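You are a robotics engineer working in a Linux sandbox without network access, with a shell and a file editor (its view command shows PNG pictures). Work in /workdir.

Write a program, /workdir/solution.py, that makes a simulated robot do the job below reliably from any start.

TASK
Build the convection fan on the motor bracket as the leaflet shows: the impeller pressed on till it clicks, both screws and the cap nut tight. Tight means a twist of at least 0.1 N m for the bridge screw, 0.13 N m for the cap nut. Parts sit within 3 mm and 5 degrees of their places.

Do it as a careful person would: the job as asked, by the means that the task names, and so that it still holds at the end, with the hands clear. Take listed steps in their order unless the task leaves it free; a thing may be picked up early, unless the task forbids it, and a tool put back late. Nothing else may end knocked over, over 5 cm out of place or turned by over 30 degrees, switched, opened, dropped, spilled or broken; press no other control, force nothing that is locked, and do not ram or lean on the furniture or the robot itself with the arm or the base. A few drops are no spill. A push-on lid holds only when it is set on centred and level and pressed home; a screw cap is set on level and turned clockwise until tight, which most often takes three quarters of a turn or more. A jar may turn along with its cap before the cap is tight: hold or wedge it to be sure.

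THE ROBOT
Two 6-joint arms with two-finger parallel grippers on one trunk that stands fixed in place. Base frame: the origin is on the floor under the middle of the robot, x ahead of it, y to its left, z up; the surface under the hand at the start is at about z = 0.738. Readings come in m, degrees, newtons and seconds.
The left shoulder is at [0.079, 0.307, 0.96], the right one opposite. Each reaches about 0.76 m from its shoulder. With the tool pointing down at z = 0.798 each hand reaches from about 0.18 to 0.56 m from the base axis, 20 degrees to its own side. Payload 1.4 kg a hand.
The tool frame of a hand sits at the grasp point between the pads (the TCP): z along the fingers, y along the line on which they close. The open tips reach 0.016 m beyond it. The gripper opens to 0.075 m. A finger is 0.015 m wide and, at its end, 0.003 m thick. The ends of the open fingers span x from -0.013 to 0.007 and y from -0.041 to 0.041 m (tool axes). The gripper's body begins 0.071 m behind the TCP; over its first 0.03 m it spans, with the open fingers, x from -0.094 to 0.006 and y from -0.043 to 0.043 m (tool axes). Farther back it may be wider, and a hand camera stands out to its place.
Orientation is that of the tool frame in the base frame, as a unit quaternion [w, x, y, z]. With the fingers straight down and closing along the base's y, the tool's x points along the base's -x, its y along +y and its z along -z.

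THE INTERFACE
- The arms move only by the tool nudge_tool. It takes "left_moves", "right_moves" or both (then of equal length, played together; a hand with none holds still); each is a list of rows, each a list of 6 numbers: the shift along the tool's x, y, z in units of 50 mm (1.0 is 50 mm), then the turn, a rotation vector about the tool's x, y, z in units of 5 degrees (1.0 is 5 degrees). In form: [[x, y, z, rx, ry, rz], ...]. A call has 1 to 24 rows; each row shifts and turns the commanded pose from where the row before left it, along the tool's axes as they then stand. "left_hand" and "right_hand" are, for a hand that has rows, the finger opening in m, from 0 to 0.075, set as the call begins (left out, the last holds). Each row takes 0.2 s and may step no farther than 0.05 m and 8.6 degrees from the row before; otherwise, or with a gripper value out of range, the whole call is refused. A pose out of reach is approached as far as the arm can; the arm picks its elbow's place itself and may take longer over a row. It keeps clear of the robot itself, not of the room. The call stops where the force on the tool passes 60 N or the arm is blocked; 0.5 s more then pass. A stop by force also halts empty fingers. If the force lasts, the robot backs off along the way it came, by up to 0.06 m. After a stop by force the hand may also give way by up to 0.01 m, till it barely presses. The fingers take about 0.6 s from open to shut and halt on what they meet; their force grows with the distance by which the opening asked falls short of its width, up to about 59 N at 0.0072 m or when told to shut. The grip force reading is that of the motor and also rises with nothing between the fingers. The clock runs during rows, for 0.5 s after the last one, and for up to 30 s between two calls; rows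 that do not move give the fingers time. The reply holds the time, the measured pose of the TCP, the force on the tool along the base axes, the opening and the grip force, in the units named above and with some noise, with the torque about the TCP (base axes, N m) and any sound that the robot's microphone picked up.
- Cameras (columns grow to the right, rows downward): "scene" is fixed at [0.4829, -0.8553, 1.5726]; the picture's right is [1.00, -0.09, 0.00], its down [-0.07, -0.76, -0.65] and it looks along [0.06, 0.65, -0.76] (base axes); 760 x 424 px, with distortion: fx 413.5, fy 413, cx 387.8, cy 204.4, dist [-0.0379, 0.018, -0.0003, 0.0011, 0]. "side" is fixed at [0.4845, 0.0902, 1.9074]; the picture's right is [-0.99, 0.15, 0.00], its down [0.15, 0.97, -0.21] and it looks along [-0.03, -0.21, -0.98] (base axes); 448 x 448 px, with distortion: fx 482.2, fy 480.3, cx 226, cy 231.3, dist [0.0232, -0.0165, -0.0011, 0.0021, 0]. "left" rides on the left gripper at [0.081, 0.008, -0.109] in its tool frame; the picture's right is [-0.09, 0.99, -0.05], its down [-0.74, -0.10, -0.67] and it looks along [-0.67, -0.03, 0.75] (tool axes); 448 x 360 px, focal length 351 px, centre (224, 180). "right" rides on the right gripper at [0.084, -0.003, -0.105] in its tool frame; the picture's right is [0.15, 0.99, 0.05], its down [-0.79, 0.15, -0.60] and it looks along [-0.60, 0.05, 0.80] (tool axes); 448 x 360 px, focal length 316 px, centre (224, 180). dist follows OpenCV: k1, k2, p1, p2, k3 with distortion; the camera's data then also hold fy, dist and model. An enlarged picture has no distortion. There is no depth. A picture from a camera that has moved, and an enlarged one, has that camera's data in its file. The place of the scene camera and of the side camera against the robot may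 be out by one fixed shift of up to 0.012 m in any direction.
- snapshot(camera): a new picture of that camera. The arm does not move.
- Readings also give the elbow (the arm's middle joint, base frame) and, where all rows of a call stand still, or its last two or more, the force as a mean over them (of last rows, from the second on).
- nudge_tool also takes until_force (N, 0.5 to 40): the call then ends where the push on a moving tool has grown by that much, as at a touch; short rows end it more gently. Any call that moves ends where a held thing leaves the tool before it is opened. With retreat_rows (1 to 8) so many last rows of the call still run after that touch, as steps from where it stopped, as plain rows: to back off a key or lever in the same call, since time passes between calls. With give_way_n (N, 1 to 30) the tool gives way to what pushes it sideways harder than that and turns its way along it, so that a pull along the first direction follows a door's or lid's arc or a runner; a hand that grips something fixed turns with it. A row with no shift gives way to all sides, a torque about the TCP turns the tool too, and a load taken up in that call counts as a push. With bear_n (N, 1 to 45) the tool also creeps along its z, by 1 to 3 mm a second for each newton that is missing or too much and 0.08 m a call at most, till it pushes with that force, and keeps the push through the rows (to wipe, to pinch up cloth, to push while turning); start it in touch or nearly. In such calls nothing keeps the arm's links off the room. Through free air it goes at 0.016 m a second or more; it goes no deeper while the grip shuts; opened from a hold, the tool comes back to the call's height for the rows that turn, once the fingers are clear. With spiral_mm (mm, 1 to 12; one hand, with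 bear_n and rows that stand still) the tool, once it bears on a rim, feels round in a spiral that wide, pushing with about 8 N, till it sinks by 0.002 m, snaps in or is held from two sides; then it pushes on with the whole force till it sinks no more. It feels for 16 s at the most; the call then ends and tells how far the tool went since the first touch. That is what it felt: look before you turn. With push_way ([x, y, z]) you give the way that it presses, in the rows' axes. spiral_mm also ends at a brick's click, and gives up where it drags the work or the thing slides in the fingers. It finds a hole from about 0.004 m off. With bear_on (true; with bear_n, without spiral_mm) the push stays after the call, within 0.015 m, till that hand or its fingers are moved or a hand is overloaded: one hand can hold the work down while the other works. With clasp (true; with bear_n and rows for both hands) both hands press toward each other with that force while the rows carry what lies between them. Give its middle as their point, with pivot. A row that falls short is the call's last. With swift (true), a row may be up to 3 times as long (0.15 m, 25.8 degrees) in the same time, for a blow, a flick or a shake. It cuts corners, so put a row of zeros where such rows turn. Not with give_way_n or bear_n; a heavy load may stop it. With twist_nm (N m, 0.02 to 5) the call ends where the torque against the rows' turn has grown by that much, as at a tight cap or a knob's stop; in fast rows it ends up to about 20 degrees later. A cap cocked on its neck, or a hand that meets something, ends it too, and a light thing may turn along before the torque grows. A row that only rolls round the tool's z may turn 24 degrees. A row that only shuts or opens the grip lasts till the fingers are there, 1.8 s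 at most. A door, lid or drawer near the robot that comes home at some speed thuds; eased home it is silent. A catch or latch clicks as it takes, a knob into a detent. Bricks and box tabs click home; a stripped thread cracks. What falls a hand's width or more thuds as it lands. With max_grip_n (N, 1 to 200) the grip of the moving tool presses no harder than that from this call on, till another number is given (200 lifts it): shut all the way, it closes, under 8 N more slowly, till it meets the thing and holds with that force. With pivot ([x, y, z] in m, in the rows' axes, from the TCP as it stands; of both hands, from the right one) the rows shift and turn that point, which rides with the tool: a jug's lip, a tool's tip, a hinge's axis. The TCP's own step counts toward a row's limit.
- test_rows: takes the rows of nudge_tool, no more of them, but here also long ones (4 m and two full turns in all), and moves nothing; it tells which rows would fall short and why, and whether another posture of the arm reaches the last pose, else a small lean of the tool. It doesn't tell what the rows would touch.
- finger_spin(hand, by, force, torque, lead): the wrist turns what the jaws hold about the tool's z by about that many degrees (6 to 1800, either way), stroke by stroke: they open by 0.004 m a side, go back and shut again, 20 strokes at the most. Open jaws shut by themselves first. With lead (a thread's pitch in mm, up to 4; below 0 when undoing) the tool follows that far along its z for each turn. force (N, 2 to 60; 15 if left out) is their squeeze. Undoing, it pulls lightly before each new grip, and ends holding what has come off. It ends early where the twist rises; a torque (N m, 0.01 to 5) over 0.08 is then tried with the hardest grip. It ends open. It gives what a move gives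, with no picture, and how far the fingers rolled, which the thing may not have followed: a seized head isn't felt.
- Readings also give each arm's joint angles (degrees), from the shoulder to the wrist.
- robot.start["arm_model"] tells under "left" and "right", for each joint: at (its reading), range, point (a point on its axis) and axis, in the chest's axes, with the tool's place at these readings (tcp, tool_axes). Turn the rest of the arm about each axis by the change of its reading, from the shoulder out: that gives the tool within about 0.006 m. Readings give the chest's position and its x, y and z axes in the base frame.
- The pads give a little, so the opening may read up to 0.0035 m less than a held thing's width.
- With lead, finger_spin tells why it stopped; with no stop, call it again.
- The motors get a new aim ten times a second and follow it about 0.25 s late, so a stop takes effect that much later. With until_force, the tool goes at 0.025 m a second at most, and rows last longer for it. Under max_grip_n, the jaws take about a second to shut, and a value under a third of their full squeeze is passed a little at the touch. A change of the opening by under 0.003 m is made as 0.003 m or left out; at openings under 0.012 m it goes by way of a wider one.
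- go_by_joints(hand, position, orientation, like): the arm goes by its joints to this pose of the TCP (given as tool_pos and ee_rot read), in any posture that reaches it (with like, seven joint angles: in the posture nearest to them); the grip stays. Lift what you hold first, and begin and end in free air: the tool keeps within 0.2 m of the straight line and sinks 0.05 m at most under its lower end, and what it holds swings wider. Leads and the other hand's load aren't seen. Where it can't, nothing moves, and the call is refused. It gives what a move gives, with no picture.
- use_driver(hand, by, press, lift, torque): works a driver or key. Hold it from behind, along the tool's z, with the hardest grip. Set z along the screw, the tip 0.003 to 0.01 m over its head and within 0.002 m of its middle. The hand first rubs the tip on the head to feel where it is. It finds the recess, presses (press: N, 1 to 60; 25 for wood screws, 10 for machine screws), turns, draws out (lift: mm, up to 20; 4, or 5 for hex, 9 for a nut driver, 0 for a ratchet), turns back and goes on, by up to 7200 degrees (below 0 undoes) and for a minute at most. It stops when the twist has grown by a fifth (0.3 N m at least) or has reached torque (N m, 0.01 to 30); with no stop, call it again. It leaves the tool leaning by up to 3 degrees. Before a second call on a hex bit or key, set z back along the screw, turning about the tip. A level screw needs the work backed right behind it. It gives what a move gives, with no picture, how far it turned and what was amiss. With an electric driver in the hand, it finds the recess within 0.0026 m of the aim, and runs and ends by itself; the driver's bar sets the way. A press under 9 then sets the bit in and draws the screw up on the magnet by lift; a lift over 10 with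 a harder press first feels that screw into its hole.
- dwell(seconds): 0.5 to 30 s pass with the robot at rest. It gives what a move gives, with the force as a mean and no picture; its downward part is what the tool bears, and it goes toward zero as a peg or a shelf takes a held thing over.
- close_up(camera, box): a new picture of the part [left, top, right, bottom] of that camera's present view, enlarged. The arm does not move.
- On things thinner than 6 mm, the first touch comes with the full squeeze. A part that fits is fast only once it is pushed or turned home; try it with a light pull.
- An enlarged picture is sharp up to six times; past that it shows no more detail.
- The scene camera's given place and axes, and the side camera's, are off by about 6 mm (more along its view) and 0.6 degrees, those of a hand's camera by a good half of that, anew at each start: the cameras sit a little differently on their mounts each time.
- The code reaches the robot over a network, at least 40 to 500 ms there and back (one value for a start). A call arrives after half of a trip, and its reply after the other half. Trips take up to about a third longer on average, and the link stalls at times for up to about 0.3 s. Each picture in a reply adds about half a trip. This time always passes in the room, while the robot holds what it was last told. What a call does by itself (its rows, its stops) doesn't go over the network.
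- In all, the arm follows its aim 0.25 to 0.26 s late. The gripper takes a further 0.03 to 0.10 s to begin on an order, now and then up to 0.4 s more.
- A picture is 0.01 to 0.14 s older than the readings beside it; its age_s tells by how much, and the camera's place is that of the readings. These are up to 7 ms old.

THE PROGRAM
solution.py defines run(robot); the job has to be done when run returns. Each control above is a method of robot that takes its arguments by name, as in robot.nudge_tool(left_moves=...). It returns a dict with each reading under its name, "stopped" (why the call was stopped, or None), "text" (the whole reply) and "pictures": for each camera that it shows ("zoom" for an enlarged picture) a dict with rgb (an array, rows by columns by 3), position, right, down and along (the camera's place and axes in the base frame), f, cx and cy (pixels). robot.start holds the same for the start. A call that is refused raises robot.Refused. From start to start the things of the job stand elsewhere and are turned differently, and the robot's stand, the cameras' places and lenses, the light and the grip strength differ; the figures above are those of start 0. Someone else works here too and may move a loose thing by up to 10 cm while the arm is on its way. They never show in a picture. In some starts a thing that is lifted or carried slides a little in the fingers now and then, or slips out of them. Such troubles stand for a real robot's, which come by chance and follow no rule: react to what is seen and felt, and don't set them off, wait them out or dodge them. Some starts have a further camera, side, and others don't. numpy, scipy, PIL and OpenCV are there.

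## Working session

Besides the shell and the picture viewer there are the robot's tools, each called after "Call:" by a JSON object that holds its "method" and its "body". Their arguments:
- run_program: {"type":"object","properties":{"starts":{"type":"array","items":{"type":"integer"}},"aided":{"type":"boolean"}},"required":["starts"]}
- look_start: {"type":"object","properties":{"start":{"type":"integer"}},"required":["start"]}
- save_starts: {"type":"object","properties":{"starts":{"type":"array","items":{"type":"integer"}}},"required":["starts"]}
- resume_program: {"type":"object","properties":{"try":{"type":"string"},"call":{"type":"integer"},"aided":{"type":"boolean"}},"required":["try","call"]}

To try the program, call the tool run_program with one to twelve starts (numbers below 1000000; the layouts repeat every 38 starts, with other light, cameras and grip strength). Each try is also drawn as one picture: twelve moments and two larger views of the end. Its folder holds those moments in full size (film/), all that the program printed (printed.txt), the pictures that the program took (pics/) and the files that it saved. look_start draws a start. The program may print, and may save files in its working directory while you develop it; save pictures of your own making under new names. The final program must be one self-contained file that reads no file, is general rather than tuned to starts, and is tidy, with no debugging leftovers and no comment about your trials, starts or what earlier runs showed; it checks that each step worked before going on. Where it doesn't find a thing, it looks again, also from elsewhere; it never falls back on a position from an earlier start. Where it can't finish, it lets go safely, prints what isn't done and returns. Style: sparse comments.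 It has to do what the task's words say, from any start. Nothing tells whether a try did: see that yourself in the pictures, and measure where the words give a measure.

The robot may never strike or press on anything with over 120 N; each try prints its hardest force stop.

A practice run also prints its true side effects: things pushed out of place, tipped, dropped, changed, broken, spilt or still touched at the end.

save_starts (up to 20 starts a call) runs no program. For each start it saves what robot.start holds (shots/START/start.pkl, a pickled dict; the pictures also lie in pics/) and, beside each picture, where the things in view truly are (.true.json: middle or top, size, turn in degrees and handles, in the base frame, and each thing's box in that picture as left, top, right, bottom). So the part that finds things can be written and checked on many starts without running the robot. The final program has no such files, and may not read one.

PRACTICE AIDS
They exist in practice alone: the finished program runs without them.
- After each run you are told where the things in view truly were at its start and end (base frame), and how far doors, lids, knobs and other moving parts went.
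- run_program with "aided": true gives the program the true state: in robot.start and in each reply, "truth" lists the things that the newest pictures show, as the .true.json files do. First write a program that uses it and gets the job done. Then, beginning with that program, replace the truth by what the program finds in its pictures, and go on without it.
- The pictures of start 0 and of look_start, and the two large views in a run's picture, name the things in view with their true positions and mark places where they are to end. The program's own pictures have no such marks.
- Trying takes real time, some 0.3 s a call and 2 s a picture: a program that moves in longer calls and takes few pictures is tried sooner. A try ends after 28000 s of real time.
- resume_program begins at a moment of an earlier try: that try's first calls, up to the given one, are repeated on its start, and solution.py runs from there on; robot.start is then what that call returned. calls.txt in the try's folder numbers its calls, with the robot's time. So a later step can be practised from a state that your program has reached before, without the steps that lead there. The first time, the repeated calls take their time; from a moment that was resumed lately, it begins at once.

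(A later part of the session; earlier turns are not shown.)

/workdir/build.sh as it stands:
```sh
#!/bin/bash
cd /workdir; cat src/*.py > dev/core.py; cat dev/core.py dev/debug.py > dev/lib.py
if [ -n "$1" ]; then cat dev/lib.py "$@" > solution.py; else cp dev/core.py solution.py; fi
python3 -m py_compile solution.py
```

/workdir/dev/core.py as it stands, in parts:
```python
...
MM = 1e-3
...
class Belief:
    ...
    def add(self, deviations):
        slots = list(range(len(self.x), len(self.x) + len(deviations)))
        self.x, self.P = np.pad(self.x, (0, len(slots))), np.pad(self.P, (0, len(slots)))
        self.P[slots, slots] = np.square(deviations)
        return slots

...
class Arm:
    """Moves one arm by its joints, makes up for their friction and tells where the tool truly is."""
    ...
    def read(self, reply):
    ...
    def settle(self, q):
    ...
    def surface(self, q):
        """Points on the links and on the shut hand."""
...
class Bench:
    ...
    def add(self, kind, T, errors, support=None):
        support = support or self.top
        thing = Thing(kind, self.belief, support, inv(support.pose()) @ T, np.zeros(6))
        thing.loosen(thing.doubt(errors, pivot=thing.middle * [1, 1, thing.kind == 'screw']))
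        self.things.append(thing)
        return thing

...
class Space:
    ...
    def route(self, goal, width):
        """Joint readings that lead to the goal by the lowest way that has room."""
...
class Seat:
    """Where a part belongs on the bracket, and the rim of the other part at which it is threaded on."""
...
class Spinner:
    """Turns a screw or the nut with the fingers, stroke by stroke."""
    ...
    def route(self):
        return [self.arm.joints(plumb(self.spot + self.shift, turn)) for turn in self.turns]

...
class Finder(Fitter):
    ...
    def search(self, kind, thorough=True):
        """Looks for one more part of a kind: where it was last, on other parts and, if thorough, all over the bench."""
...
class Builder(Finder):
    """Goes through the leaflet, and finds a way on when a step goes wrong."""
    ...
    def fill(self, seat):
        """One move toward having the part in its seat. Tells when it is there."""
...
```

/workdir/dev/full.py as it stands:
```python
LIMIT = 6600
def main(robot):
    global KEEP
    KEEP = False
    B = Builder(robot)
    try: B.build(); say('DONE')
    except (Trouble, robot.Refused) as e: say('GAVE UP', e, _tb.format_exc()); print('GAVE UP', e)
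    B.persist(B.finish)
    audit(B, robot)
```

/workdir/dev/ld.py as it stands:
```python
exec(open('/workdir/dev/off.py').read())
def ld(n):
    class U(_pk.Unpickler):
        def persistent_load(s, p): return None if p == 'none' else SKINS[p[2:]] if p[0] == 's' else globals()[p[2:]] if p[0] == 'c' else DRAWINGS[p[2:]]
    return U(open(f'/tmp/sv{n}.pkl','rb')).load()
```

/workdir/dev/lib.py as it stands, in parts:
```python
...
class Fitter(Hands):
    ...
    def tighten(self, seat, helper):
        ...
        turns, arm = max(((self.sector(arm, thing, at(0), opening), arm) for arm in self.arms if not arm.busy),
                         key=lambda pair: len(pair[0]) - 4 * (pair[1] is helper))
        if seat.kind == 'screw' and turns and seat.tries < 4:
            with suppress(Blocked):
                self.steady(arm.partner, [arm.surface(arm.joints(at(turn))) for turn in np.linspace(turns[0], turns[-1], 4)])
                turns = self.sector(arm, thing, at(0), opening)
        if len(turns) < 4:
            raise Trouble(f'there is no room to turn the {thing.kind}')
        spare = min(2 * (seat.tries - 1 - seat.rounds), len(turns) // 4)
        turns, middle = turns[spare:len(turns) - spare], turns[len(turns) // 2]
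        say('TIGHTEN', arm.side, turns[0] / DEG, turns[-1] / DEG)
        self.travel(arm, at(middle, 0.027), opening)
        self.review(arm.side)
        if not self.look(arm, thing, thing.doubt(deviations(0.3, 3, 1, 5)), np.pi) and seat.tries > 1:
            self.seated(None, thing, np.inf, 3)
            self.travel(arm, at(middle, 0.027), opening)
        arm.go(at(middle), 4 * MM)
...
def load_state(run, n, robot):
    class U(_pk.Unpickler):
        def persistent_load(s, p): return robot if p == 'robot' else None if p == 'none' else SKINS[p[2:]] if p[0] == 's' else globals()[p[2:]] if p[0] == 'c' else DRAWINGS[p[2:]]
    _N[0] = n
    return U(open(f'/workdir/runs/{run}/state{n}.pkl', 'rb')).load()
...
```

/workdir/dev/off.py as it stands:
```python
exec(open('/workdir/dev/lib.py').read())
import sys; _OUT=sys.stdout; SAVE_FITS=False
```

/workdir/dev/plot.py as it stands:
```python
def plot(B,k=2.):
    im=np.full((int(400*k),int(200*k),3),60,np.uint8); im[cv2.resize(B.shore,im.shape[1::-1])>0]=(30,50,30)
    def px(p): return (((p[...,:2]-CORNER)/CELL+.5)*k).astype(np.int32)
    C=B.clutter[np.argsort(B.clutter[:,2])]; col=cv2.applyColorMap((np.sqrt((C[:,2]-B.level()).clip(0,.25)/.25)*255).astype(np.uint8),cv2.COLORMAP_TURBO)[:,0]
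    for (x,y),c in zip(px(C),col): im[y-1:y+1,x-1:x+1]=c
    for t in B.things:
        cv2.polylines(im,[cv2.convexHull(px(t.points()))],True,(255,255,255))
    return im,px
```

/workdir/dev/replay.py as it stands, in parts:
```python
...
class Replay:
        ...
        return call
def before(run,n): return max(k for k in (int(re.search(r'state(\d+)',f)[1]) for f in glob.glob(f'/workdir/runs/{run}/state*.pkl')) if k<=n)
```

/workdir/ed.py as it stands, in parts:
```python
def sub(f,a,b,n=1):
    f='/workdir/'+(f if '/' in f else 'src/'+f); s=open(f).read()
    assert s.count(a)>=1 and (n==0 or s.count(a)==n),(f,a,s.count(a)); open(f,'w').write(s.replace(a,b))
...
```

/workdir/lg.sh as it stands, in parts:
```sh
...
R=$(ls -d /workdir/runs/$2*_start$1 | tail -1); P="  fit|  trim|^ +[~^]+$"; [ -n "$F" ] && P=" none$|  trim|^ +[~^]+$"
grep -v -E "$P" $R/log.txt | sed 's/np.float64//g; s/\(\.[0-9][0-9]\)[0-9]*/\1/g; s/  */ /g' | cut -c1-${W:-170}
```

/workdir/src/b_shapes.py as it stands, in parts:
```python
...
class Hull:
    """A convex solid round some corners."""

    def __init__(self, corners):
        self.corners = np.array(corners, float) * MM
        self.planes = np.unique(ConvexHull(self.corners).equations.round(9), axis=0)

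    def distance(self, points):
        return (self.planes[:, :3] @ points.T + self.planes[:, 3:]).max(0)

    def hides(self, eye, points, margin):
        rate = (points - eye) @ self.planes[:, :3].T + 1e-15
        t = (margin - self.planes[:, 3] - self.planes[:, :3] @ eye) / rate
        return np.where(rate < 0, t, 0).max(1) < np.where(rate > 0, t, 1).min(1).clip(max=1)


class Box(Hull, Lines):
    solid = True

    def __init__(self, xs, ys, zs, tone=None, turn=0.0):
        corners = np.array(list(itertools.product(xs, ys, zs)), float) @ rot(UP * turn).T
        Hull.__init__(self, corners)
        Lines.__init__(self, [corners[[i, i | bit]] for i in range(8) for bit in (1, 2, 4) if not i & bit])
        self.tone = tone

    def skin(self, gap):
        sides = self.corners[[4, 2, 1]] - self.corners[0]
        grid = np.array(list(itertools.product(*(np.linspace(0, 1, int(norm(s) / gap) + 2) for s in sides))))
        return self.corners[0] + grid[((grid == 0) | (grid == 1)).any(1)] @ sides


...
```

```bash
cd /workdir && cat > /tmp/t11.py <<'E'
exec(open('/workdir/dev/replay.py').read()); SAVE_FITS=False
import time
Seat.rounds=0
class Stop(Exception): pass
def follow(self,route,opening=None,*a,**k):
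    self.settle(route[-1]); self.width=opening or self.width; return True
Arm.follow=follow; Arm.relax=lambda s:None; Arm.send=lambda s,rows,opening=None,**k:setattr(s,'width',opening or s.width)
Builder.review=lambda *a:True; Builder.look=lambda *a:True
def init(self,arm,*a):
    d=cKDTree(arm.partner.surface(arm.partner.q)); self.arm=arm; self.seat,self.spot,self.turns,_=a; self.shift=0
    print('   arm gap',round(min(d.query(arm.surface(q))[0].min() for q in self.route())/MM)); raise Stop
Spinner.__init__=init
for run in sorted(glob.glob('/workdir/runs/03[89]_start*')):
    run=run.split('/')[-1]; seen=set()
    for n in sorted(int(re.search(r'state(\d+)',f)[1]) for f in glob.glob(f'/workdir/runs/{run}/state*.pkl')):
        if n<400: continue
        B=load_state(run,n,Replay(run,n)); seat=next((x for x in B.seats if not x.done),None)
        if seat and seat.kind in sys.argv[1:] and seat.part and B.seats.index(seat) not in seen:
            seen.add(B.seats.index(seat)); print('==',run,n); seat.tries=0
            try: B.fill(seat)
            except (End,Stop): pass
            except Trouble as e: print('trouble',e)
E
timeout 570 python3 /tmp/t11.py nut screw 2>&1 | sed 's/np.float64//g; s/\(\.[0-9]\)[0-9]*/\1/g; s/  */ /g; s/#[0-9]* //' | tr '\n' ' ' | sed 's/==/\n/g' | sed 's/\] \([0-9.]*\) \[[^]]*\]/] \1/' | cut -c1-170
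```

```text
 038_start0 425 STEADY left ((-0.0), -0.0) [45.8 40. 90. ] 0.6 steady [-67.0 -44.0 9.7] [0.3, 0.6, -1.4] [] TIGHTEN right 137.6 57.6  arm gap 28 
 038_start0 544 STEADY left ((-0.0), 0.0) [-45.8 30. -90. ] 0.4 steady [-66.8 44.1 9.2] [-0.2, 0.2, -1.1] [] TIGHTEN right -4.8 -92.8  arm gap 54 
 038_start0 823 WEDGE [152.7 65. -90. ] 131.4 1.1 TIGHTEN right 134.6 -89.3  arm gap 20 
 038_start1 619 STEADY right ((-0.0), -0.0) [22.9 50. 90. ] 0.8 steady [-67.2 -43.8 10.0] [1.7, -1.2, 0.6] [] TIGHTEN left -67.2 -155.2  arm gap 25 
 038_start1 744 STEADY left ((0.0), 0.0) [ 0. 50. -90.] 1.3 steady [66.3 44.4 10.2] [0.6, 0.2, -1.3] [] TIGHTEN right 114.5 -5.4  arm gap 19 
 038_start1 974 WEDGE [-101.4 65. -90. ] -133.2 1.9 TIGHTEN left 72.1 -151.8  arm gap 18 
 038_start10 502 STEADY right ((-0.0), 0.0) [-45.8 40. -90. ] 0.7 steady [-66.7 44.0 9.8] [1.7, -1.6, 1.4] [] TIGHTEN left -59.1 -139.1  arm gap 26 
 038_start10 624 STEADY right ((-0.0), -0.0) [45.8 30. 90. ] 0.4 steady [-66.8 -44.1 9.2] [1.7, -1.6, 1.4] [] TIGHTEN left 91.7 3.7  arm gap 30 
 038_start10 915 WEDGE [-120.9 65. -90. ] -130.5 0.7 TIGHTEN left 88.5 -135.4  arm gap 19 
 038_start11 558 STEADY right ((-0.0), -0.0) [45.8 50. 90. ] 1.0 steady [-66.9 -44.0 10.7] [-0.7, -0.6, -1.7] [] TIGHTEN left -79.2 -151.2  arm gap 23 
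 038_start11 712 STEADY right ((-0.0), -0.0) [22.9 40. 90. ] 0.5 steady [-67.0 -43.9 9.6] [1.5, -0.7, -0.1] [] TIGHTEN left 79.7 -16.2  arm gap 33 
 038_start11 933 WEDGE [-110.4 55. -90. ] -131.6 1.8 TIGHTEN left 76.3 -131.6  arm gap 5 
 038_start13 557 STEADY right ((-0.0), 0.0) [45.8 50. 90. ] 1.2 steady [-66.7 43.9 10.0] [1.9, -1.5, 0.2] [] TIGHTEN left 77.4 -10.5  arm gap 25 
 038_start14 452 STEADY right ((-0.0), 0.0) [22.9 50. 90. ] 1.6 steady [-66.8 44.2 10.0] [1.5, -0.8, 0.2] [] TIGHTEN left 15.0 -104.9  arm gap 33 
 038_start14 569 STEADY left ((0.0), -0.0) [-45.8 50. -90. ] 2.7 steady [ 67.0 -43.9 10.2 ] [1.4, 1.4, 1.0] [] TIGHTEN right 159.2 79.2  arm gap 28 
 038_start14 825 WEDGE [147.2 55. -90. ] 131.9 1.1 TIGHTEN right 155.4 -68.5  arm gap 4 
 038_start15 423 STEADY left ((0.0), -0.0) [-45.8 40. -90. ] 1.7 steady [ 67. -44.0 9.7 ] [3.0, 1.0, 1.1] [] TIGHTEN right 16.4 -79.5  arm gap 53 
 038_start15 527 STEADY left ((0.0), -0.0) [-45.8 50. -90. ] 2.3 steady [ 67.2 -43.9 10.1 ] [3.0, 1.0, 1.1] [] TIGHTEN right 152.5 80.5  arm gap 25 
 038_start15 844 WEDGE [131.4 55. -90. ] 125.6 1.0 TIGHTEN right 100.7 -75.2  arm gap 6 
 038_start16 506 STEADY left ((-0.0), -0.0) [45.8 40. 90. ] 0.7 steady [-66.9 -43.9 9.8] [0.2, 1.3, -1.5] [] TIGHTEN right 140.4 60.4  arm gap 26 
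 038_start16 677 STEADY left ((-0.0), 0.0) [-45.8 30. -90. ] 0.4 steady [-66.5 43.9 10.2] [0.1, 0.5, -0.9] [] TIGHTEN right -2.2 -90.2  arm gap 35 
 038_start17 513 STEADY left ((-0.0), -0.0) [45.8 40. 90. ] 1.0 steady [-66.7 -44.0 9.8] [1.9, 0.8, 1.3] [] TIGHTEN right 139.7 59.7  arm gap 28 
 038_start17 660 STEADY left ((-0.0), 0.0) [-45.8 30. -90. ] 0.6 steady [-66.8 44.0 9.2] [1.9, 0.8, 1.3] [] TIGHTEN right 5.0 -90.9  arm gap 19 
 038_start17 907 WEDGE [121.3 65. -90. ] 128.2 0.7 TIGHTEN right 136.4 -87.5  arm gap 20 
 038_start18 726 STEADY left ((-0.0), 0.0) [-22.9 50. -90. ] 1.0 steady [-67.4 44.8 10.4] [0.1, -0.1, -1.6] [] TIGHTEN right 136.2 56.2  arm gap 35 
 038_start19 921 STEADY left ((-0.0), 0.0) [-45.8 50. -90. ] 1.1 steady [-67.2 43.6 10.2] [-0.7, -0.3, -0.9] [] TIGHTEN right 155.0 75.0  arm gap 36 
 038_start6 519 STEADY left ((-0.0), 0.0) [-22.9 50. -90. ] 0.8 steady [-67.1 43.7 9.9] [0.7, 1.5, 0.8] [] TIGHTEN right 144.7 40.7  arm gap 29 
 039_start13 561 STEADY right ((-0.0), 0.0) [45.8 50. 90. ] 1.2 steady [-66.9 43.9 10.1] [1.6, -1.0, 0.5] [] TIGHTEN left 77.7 -10.2  arm gap 25 
 039_start16 741 STEADY left ((-0.0), -0.0) [45.8 40. 90. ] 0.7 steady [-67.0 -44. 9.8] [-0.3, 1.2, -1.9] [] TIGHTEN right 139.6 59.6  arm gap 27 
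 039_start16 887 STEADY left ((-0.0), 0.0) [-45.8 30. -90. ] 0.4 steady [-66.6 44.2 10.0] [-0.4, -0.2, -1.0] [] TIGHTEN right -2.8 -90.8  arm gap 34 
 039_start16 1155 WEDGE [120.1 65. -90. ] 131.8 0.8 TIGHTEN right 136.7 -87.2  arm gap 21 
 039_start18 606 STEADY left ((-0.0), 0.0) [-22.9 50. -90. ] 0.9 steady [-67.2 43.8 9.9] [1.1, 1.3, 1.2] [] TIGHTEN right 135.8 55.8  arm gap 33 
 039_start18 956 STEADY left ((-0.0), 0.0) [-22.9 30. -90. ] 0.5 steady [-67.0 43.9 9.0] [1.2, 1.3, 0.3] [] TIGHTEN right 0.5 -95.4  arm gap 40 
 039_start18 1271 WEDGE [124.5 65. -90. ] 126.2 0.7 TIGHTEN right 132.0 -91.9  arm gap 19 
 039_start19 749 STEADY left ((-0.0), 0.0) [-45.8 40. -90. ] 3.9 steady [-66.9 43.8 9.8] [0.4, -0.3, -2.0] [] TIGHTEN right 159.0 79.0  arm gap 14 
 039_start19 917 STEADY right ((0.0), -0.0) [45.8 40. 90. ] 1.7 steady [ 66.9 -44.0 9.7] [-0.7, -0.7, -2.8] [] TIGHTEN left 17.9 -102.0  arm gap 23 
 039_start2 626 STEADY left ((-0.0), 0.0) [-22.9 50. -90. ] 0.7 steady [-67.2 43.8 9.9] [1.4, 2.0, 0.4] [] TIGHTEN right 138.1 58.1  arm gap 35 
 039_start2 990 STEADY left ((-0.0), 0.0) [-45.8 30. -90. ] 0.4 steady [-66.8 44.0 9.2] [-0.1, -0.6, -1.0] [] TIGHTEN right -4.4 -92.4  arm gap 50 
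 039_start2 1282 WEDGE [139.9 65. -90. ] 129.4 0.7 TIGHTEN right 134.7 -89.2  arm gap 20 
 039_start3 446 STEADY left ((-0.0), 0.0) [22.9 40. 90. ] 0.5 steady [-67.1 43.9 9.9] [1.5, 0.6, 0.5] [] TIGHTEN right -16.1 -96.1  arm gap 28 
 039_start3 612 STEADY left ((0.0), 0.0) [45.8 40. 90. ] 1.6 steady [66.7 43.9 9.8] [2.1, 1.2, 0.6] [] TIGHTEN right 134.3 38.3  arm gap 18 
 039_start3 860 WEDGE [109.7 65. -90. ] 130.6 1.1 TIGHTEN right 131.1 -92.8  arm gap 19 
 039_start4 445 STEADY left ((-0.0), 0.0) [-45.8 50. -90. ] 1.7 steady [-66.9 43.6 10.6] [0.0, 0.1, -0.6] [] TIGHTEN right 138.4 58.4  arm gap 35 
 039_start4 590 STEADY left ((-0.0), 0.0) [-45.8 30. -90. ] 0.7 steady [-66.8 44.0 9.2] [1.8, 0.6, 0.8] [] TIGHTEN right -4.8 -92.8  arm gap 24 
 039_start4 820 WEDGE [124.4 65. -90. ] 126.1 0.7 TIGHTEN right 134.4 -89.5  arm gap 18 
 039_start5 577 STEADY right ((-0.0), 0.0) [45.8 50. 90. ] 1.9 steady [-66.9 43.9 10.1] [0.9, -1.5, 1.3] [] TIGHTEN left 89.5 1.5  arm gap 13 
 039_start6 678 STEADY left ((-0.0), 0.0) [-22.9 50. -90. ] 0.8 steady [-67.1 43.7 9.9] [1.3, 1.2, 0.2] [] TIGHTEN right 145.0 41.0  arm gap 29 
 039_start7 596 STEADY left ((-0.0), 0.0) [45.8 50. 90. ] 1.0 steady [-66.7 43.7 10.4] [-1.1, 0.7, -2.0] [] TIGHTEN right -5.3 -93.3  arm gap 31 
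 039_start7 715 STEADY left ((0.0), 0.0) [45.8 40. 90. ] 1.6 steady [66.6 44.0 10.5] [0.7, 0.2, -0.9] [] TIGHTEN right 137.5 57.5  arm gap 28 
 039_start8 664 STEADY right ((-0.0), 0.0) [45.8 50. 90. ] 1.5 steady [-66.9 43.9 10.1] [1.1, -2.1, 0.5] [] TIGHTEN left 86.0 -9.9  arm gap 21 
 039_start8 781 STEADY right ((0.0), -0.0) [-45.8 40. -90. ] 2.3 steady [ 67.0 -43.9 9.7 ] [1.5, -1.3, 1.6] [] TIGHTEN left -72.5 -144.5  arm gap 28 
 039_start8 1089 WEDGE [-121.0 65. -90. ] -131.7 0.8 TIGHTEN left 82.4 -141.5  arm gap 19 
 039_start9 492 STEADY right ((-0.0), 0.0) [-45.8 40. -90. ] 0.9 steady [-67.0 44. 9.6] [1.6, -0.9, 1.2] [] TIGHTEN left -65.7 -145.7  arm gap 25 
 039_start9 622 STEADY right ((-0.0), -0.0) [45.8 30. 90. ] 0.4 steady [-67.0 -43.9 9.0] [-0.4, 0.0, -0.5] [] TIGHTEN left 84.8 -3.1  arm gap 50 
 039_start9 911 WEDGE [-145.7 55. -90. ] -132.3 1.0 TIGHTEN left 81.9 -142.0  arm gap 6 
```

```bash
cd /workdir && python3 - <<'E'
exec(open('/workdir/ed.py').read())
sub('j_skills.py',"spare = min(2 * (seat.tries - 1 - seat.rounds), len(turns) // 4)","spare = min(2 * (seat.tries - seat.rounds - (len(turns) < 20)), len(turns) // 4)")
sub('dev/full.py',"6600","7000")
E
./build.sh dev/full.py && rm -rf src_040 && cp -r src src_040 && cp dev/lib.py dev/lib040.py && cat det.sh && cat dev/sim.py | head -40 && python3 - <<'E'
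import ast,builtins
src=open('/workdir/solution.py').read(); t=ast.parse(src)
defined=set(dir(builtins))
for n in ast.walk(t):
    if isinstance(n,(ast.FunctionDef,ast.ClassDef)): defined.add(n.name)
    if isinstance(n,ast.Name) and isinstance(n.ctx,ast.Store): defined.add(n.id)
    if isinstance(n,ast.arg): defined.add(n.arg)
    if isinstance(n,ast.alias): defined.add((n.asname or n.name).split('.')[0])
    if isinstance(n,ast.ExceptHandler) and n.name: defined.add(n.name)
print({n.id for n in ast.walk(t) if isinstance(n,ast.Name)}-defined)
import symtable
def walk(s,top):
    for x in s.get_symbols():
        if x.is_global() and x.is_referenced() and x.get_name() not in top and not hasattr(builtins,x.get_name()): print('undefined',s.get_name(),x.get_name())
    for c in s.get_children(): walk(c,top)
s=symtable.symtable(src,'s','exec'); walk(s,{x.get_name() for x in s.get_symbols() if x.is_assigned() or x.is_imported() or x.is_namespace()})
E
```

```text
cd /workdir; ./build.sh; export OMP_NUM_THREADS=1 OPENBLAS_NUM_THREADS=1; python3 dev/det.py 0 2 4 5 > /tmp/a 2>&1 & python3 dev/det.py 6 7 9 12 > /tmp/b 2>&1; wait; cat /tmp/a /tmp/b
python3 -c "
import cv2,numpy as np; cv2.imwrite('pics/m.png',np.vstack([cv2.imread('/tmp/m0.png'),cv2.imread('/tmp/m6.png')]))"
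exec(open('/workdir/dev/ld.py').read()); exec(open('/workdir/dev/plot.py').read())
def CHECKPOINT(*a): pass
def follow(s,route,opening=None,*a,**k):
    s.q=route[-1]; s.load=s.loads(s.q)[0]; ROWS[0]+=len(route)
    if opening is not None: s.width=opening
    return True
ROWS=[0]; Arm.follow=follow; Arm.relax=lambda s:0
def say(*a): print(f'{_time.process_time()-T0:4.0f}',*[round(x,2) if isinstance(x,float) else x for x in a])
class Sim(Builder):
    def look(s,*a): return True
    def review(s,*a): pass
    def examine(s,*a): pass
    def pick(s,h):
        A,t=h.arm,h.thing; say('   pick',t.kind,t.place()[:2],A.side,'tilt',h.tilt/DEG,'room',h.room/MM,'cost',h.cost)
        s.travel(A,pose(h.back*.045)@h.tool,h.opening); A.follow([A.joints(h.tool)],h.width); s.attach(h); s.frm=t.place(); s.withdraw(A)
    def set_down(s,A,T):
        t=A.held; say('   down',T[:2,3]); s.travel(A,pose(UP*.025)@T@inv(t.local())); A.go(T@inv(t.local())); t.fix(s.top,T); A.held=None; A.drag.carry(0); A.width+=.007; s.withdraw(A); MOVES.append((s.frm,t.points()))
    def mount(s,A,seat,goal,short):
        t=A.held; br=s.mounted['bracket']; say('   mount',t.kind,A.side,short,'tilt',angle_between((goal@inv(t.local()))[:3,2],-UP)/DEG) if short or t.kind=='screw' else 0
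        s.travel(A,pose(UP*(seat.top+.015-seat.place[2]))@goal@inv(t.local())); A.go(pose(UP*short)@goal@inv(t.local())); t.fix(br,goal); A.held=None; A.drag.carry(0); A.width+=.007; s.withdraw(A); s.mounted[t.kind]=seat.part=t
    def tighten(s,seat,arms):
        br=s.mounted['bracket']; T=pose(br.place([seat.place[0],0,THREADS[seat.kind][1]]),hand_axes(0))@pose(-TIP); w=GRIPS[seat.kind][0][2]*MM+.009
        S=[s.sector(A,Space(s,A,[seat.part]),T,seat.part.place(),w) for A in arms]; say('   sector',[len(x) for x in S]); k=np.argmax([len(x) for x in S])
        s.travel(arms[k],pose(T[:3,3]+UP*.027,hand_axes(S[k][0])),w); seat.part.fix(br,br.pose()@pose([seat.place[0],0,THREADS[seat.kind][0]]))
    def search(s,*k): return False
for n in map(int,sys.argv[1:]):
    B,_,TP,lev=ld(n); B.__class__=Sim; T0=_time.process_time(); MOVES=[]; ROWS[0]=0; print('=====',n)
    class R: Refused=RuntimeError; dwell=None
    B.robot=R; Sim.recover=lambda s,t:0
    for A in B.arms: A.parked=False; A.field=np.array([224,180])/B.lenses[A.side]["f"]
    for k in B.missing():
        T=max((T for kk,T in TP if kk==k),key=lambda T:min([norm(t.place()-T[:3,3]) for t in B.known(k)]+[9])); T[2,3]+=B.level()-lev; B.add(k,T,np.zeros(6)); B.clutter=B.clutter[norm((B.clutter-T[:3,3])[:,:2],axis=1)>.02]
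    im,px=plot(B)
    try: B.build()
    except Exception as e: say('FAIL',_tb.format_exc()[-400:])
    print('moves',len(MOVES),'rows',ROWS[0])
    for a,P in MOVES: cv2.polylines(im,[cv2.convexHull(px(P))],True,(0,255,255)); cv2.line(im,px(a),px(P.mean(0)),(0,160,160))
    cv2.imwrite(f'/tmp/p{n}.png',im[::-1][80:])
set()
```

```bash
cd /workdir && for n in 0 6; do (timeout 500 python3 dev/sim.py $n 2>&1 | tail -6 | cut -c1-250) & done; wait
```

```text
  File "<string>", line 1459, in move
  File "<string>", line 863, in grip
  File "<string>", line 772, in send
AttributeError: 'NoneType' object has no attribute 'nudge_tool'

moves 2 rows 144
  File "<string>", line 1459, in move
  File "<string>", line 863, in grip
  File "<string>", line 772, in send
AttributeError: 'NoneType' object has no attribute 'nudge_tool'

moves 2 rows 116
```

```bash
cd /workdir && timeout 560 bash det.sh 2>&1 | cut -c1-200 | tail -30; ./build.sh dev/full.py
```

```text
Traceback (most recent call last):
  File "/workdir/dev/det.py", line 14, in <module>
    S=B.survey(); B.robot=None; del B.park,B.visit
  File "<string>", line 2369, in survey
  File "<string>", line 2764, in scan
  File "<string>", line 2258, in scan
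  File "<string>", line 2226, in spot
  File "<string>", line 2138, in candidates
  File "<string>", line 992, in hidden
  File "<string>", line 901, in hides
  File "<string>", line 453, in covered
AttributeError: 'Hull' object has no attribute 'solid'
Traceback (most recent call last):
  File "/workdir/dev/det.py", line 14, in <module>
    S=B.survey(); B.robot=None; del B.park,B.visit
  File "<string>", line 2369, in survey
  File "<string>", line 2764, in scan
  File "<string>", line 2258, in scan
  File "<string>", line 2226, in spot
  File "<string>", line 2138, in candidates
  File "<string>", line 992, in hidden
  File "<string>", line 901, in hides
  File "<string>", line 453, in covered
AttributeError: 'Hull' object has no attribute 'solid'
```

```bash
cd /workdir && python3 - <<'E'
exec(open('/workdir/ed.py').read())
sub('b_shapes.py','''    """A convex solid round some corners."""
''','''    """A convex solid round some corners."""
    solid = True
''')
sub('b_shapes.py','''class Box(Hull, Lines):
    solid = True

''','''class Box(Hull, Lines):
''')
E
timeout 570 bash det.sh 2>&1 | cut -c1-200 | tail -30; ./build.sh dev/full.py
```

```text
0 fresh [] []
0 end {} 80 20 level -3.5776375249327863 []
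2 fresh ['screw', 'screw', 'screw', 'screw'] [('screw', 'side'), ('screw', 'left'), ('screw', 'left'), ('screw', 'left'), ('screw', 'left'), ('screw', 'left'), ('screw', 'side'), ('screw', 'right'), (
2 end {'long spacer': 1} 154 40 level -3.2751607444198028 [('screw', 18)]
4 fresh [] []
4 end {} 76 23 level 1.9423595397789484 [('screw', 18), ('screw', 16)]
5 fresh ['short spacer'] []
5 end {} 104 26 level -2.2692027252230185 []
6 fresh [] []
6 end {} 98 22 level -2.8802370600072846 []
7 fresh [] []
7 end {} 121 25 level -4.088929655837292 [('screw', 15)]
9 fresh [] []
9 end {} 86 25 level -1.3313464072371994 [('screw', 17)]
12 fresh [] []
12 end {} 84 21 level -2.861913848414277 []
```

```bash
cd /workdir && ./build.sh dev/full.py && rm -rf src_040 && cp -r src src_040 && cp dev/lib.py dev/lib040.py && df -h /workdir | tail -1 && du -sh runs
```

```text
/dev/vda        252G   11G   71G  14% /
9.3G	runs
```

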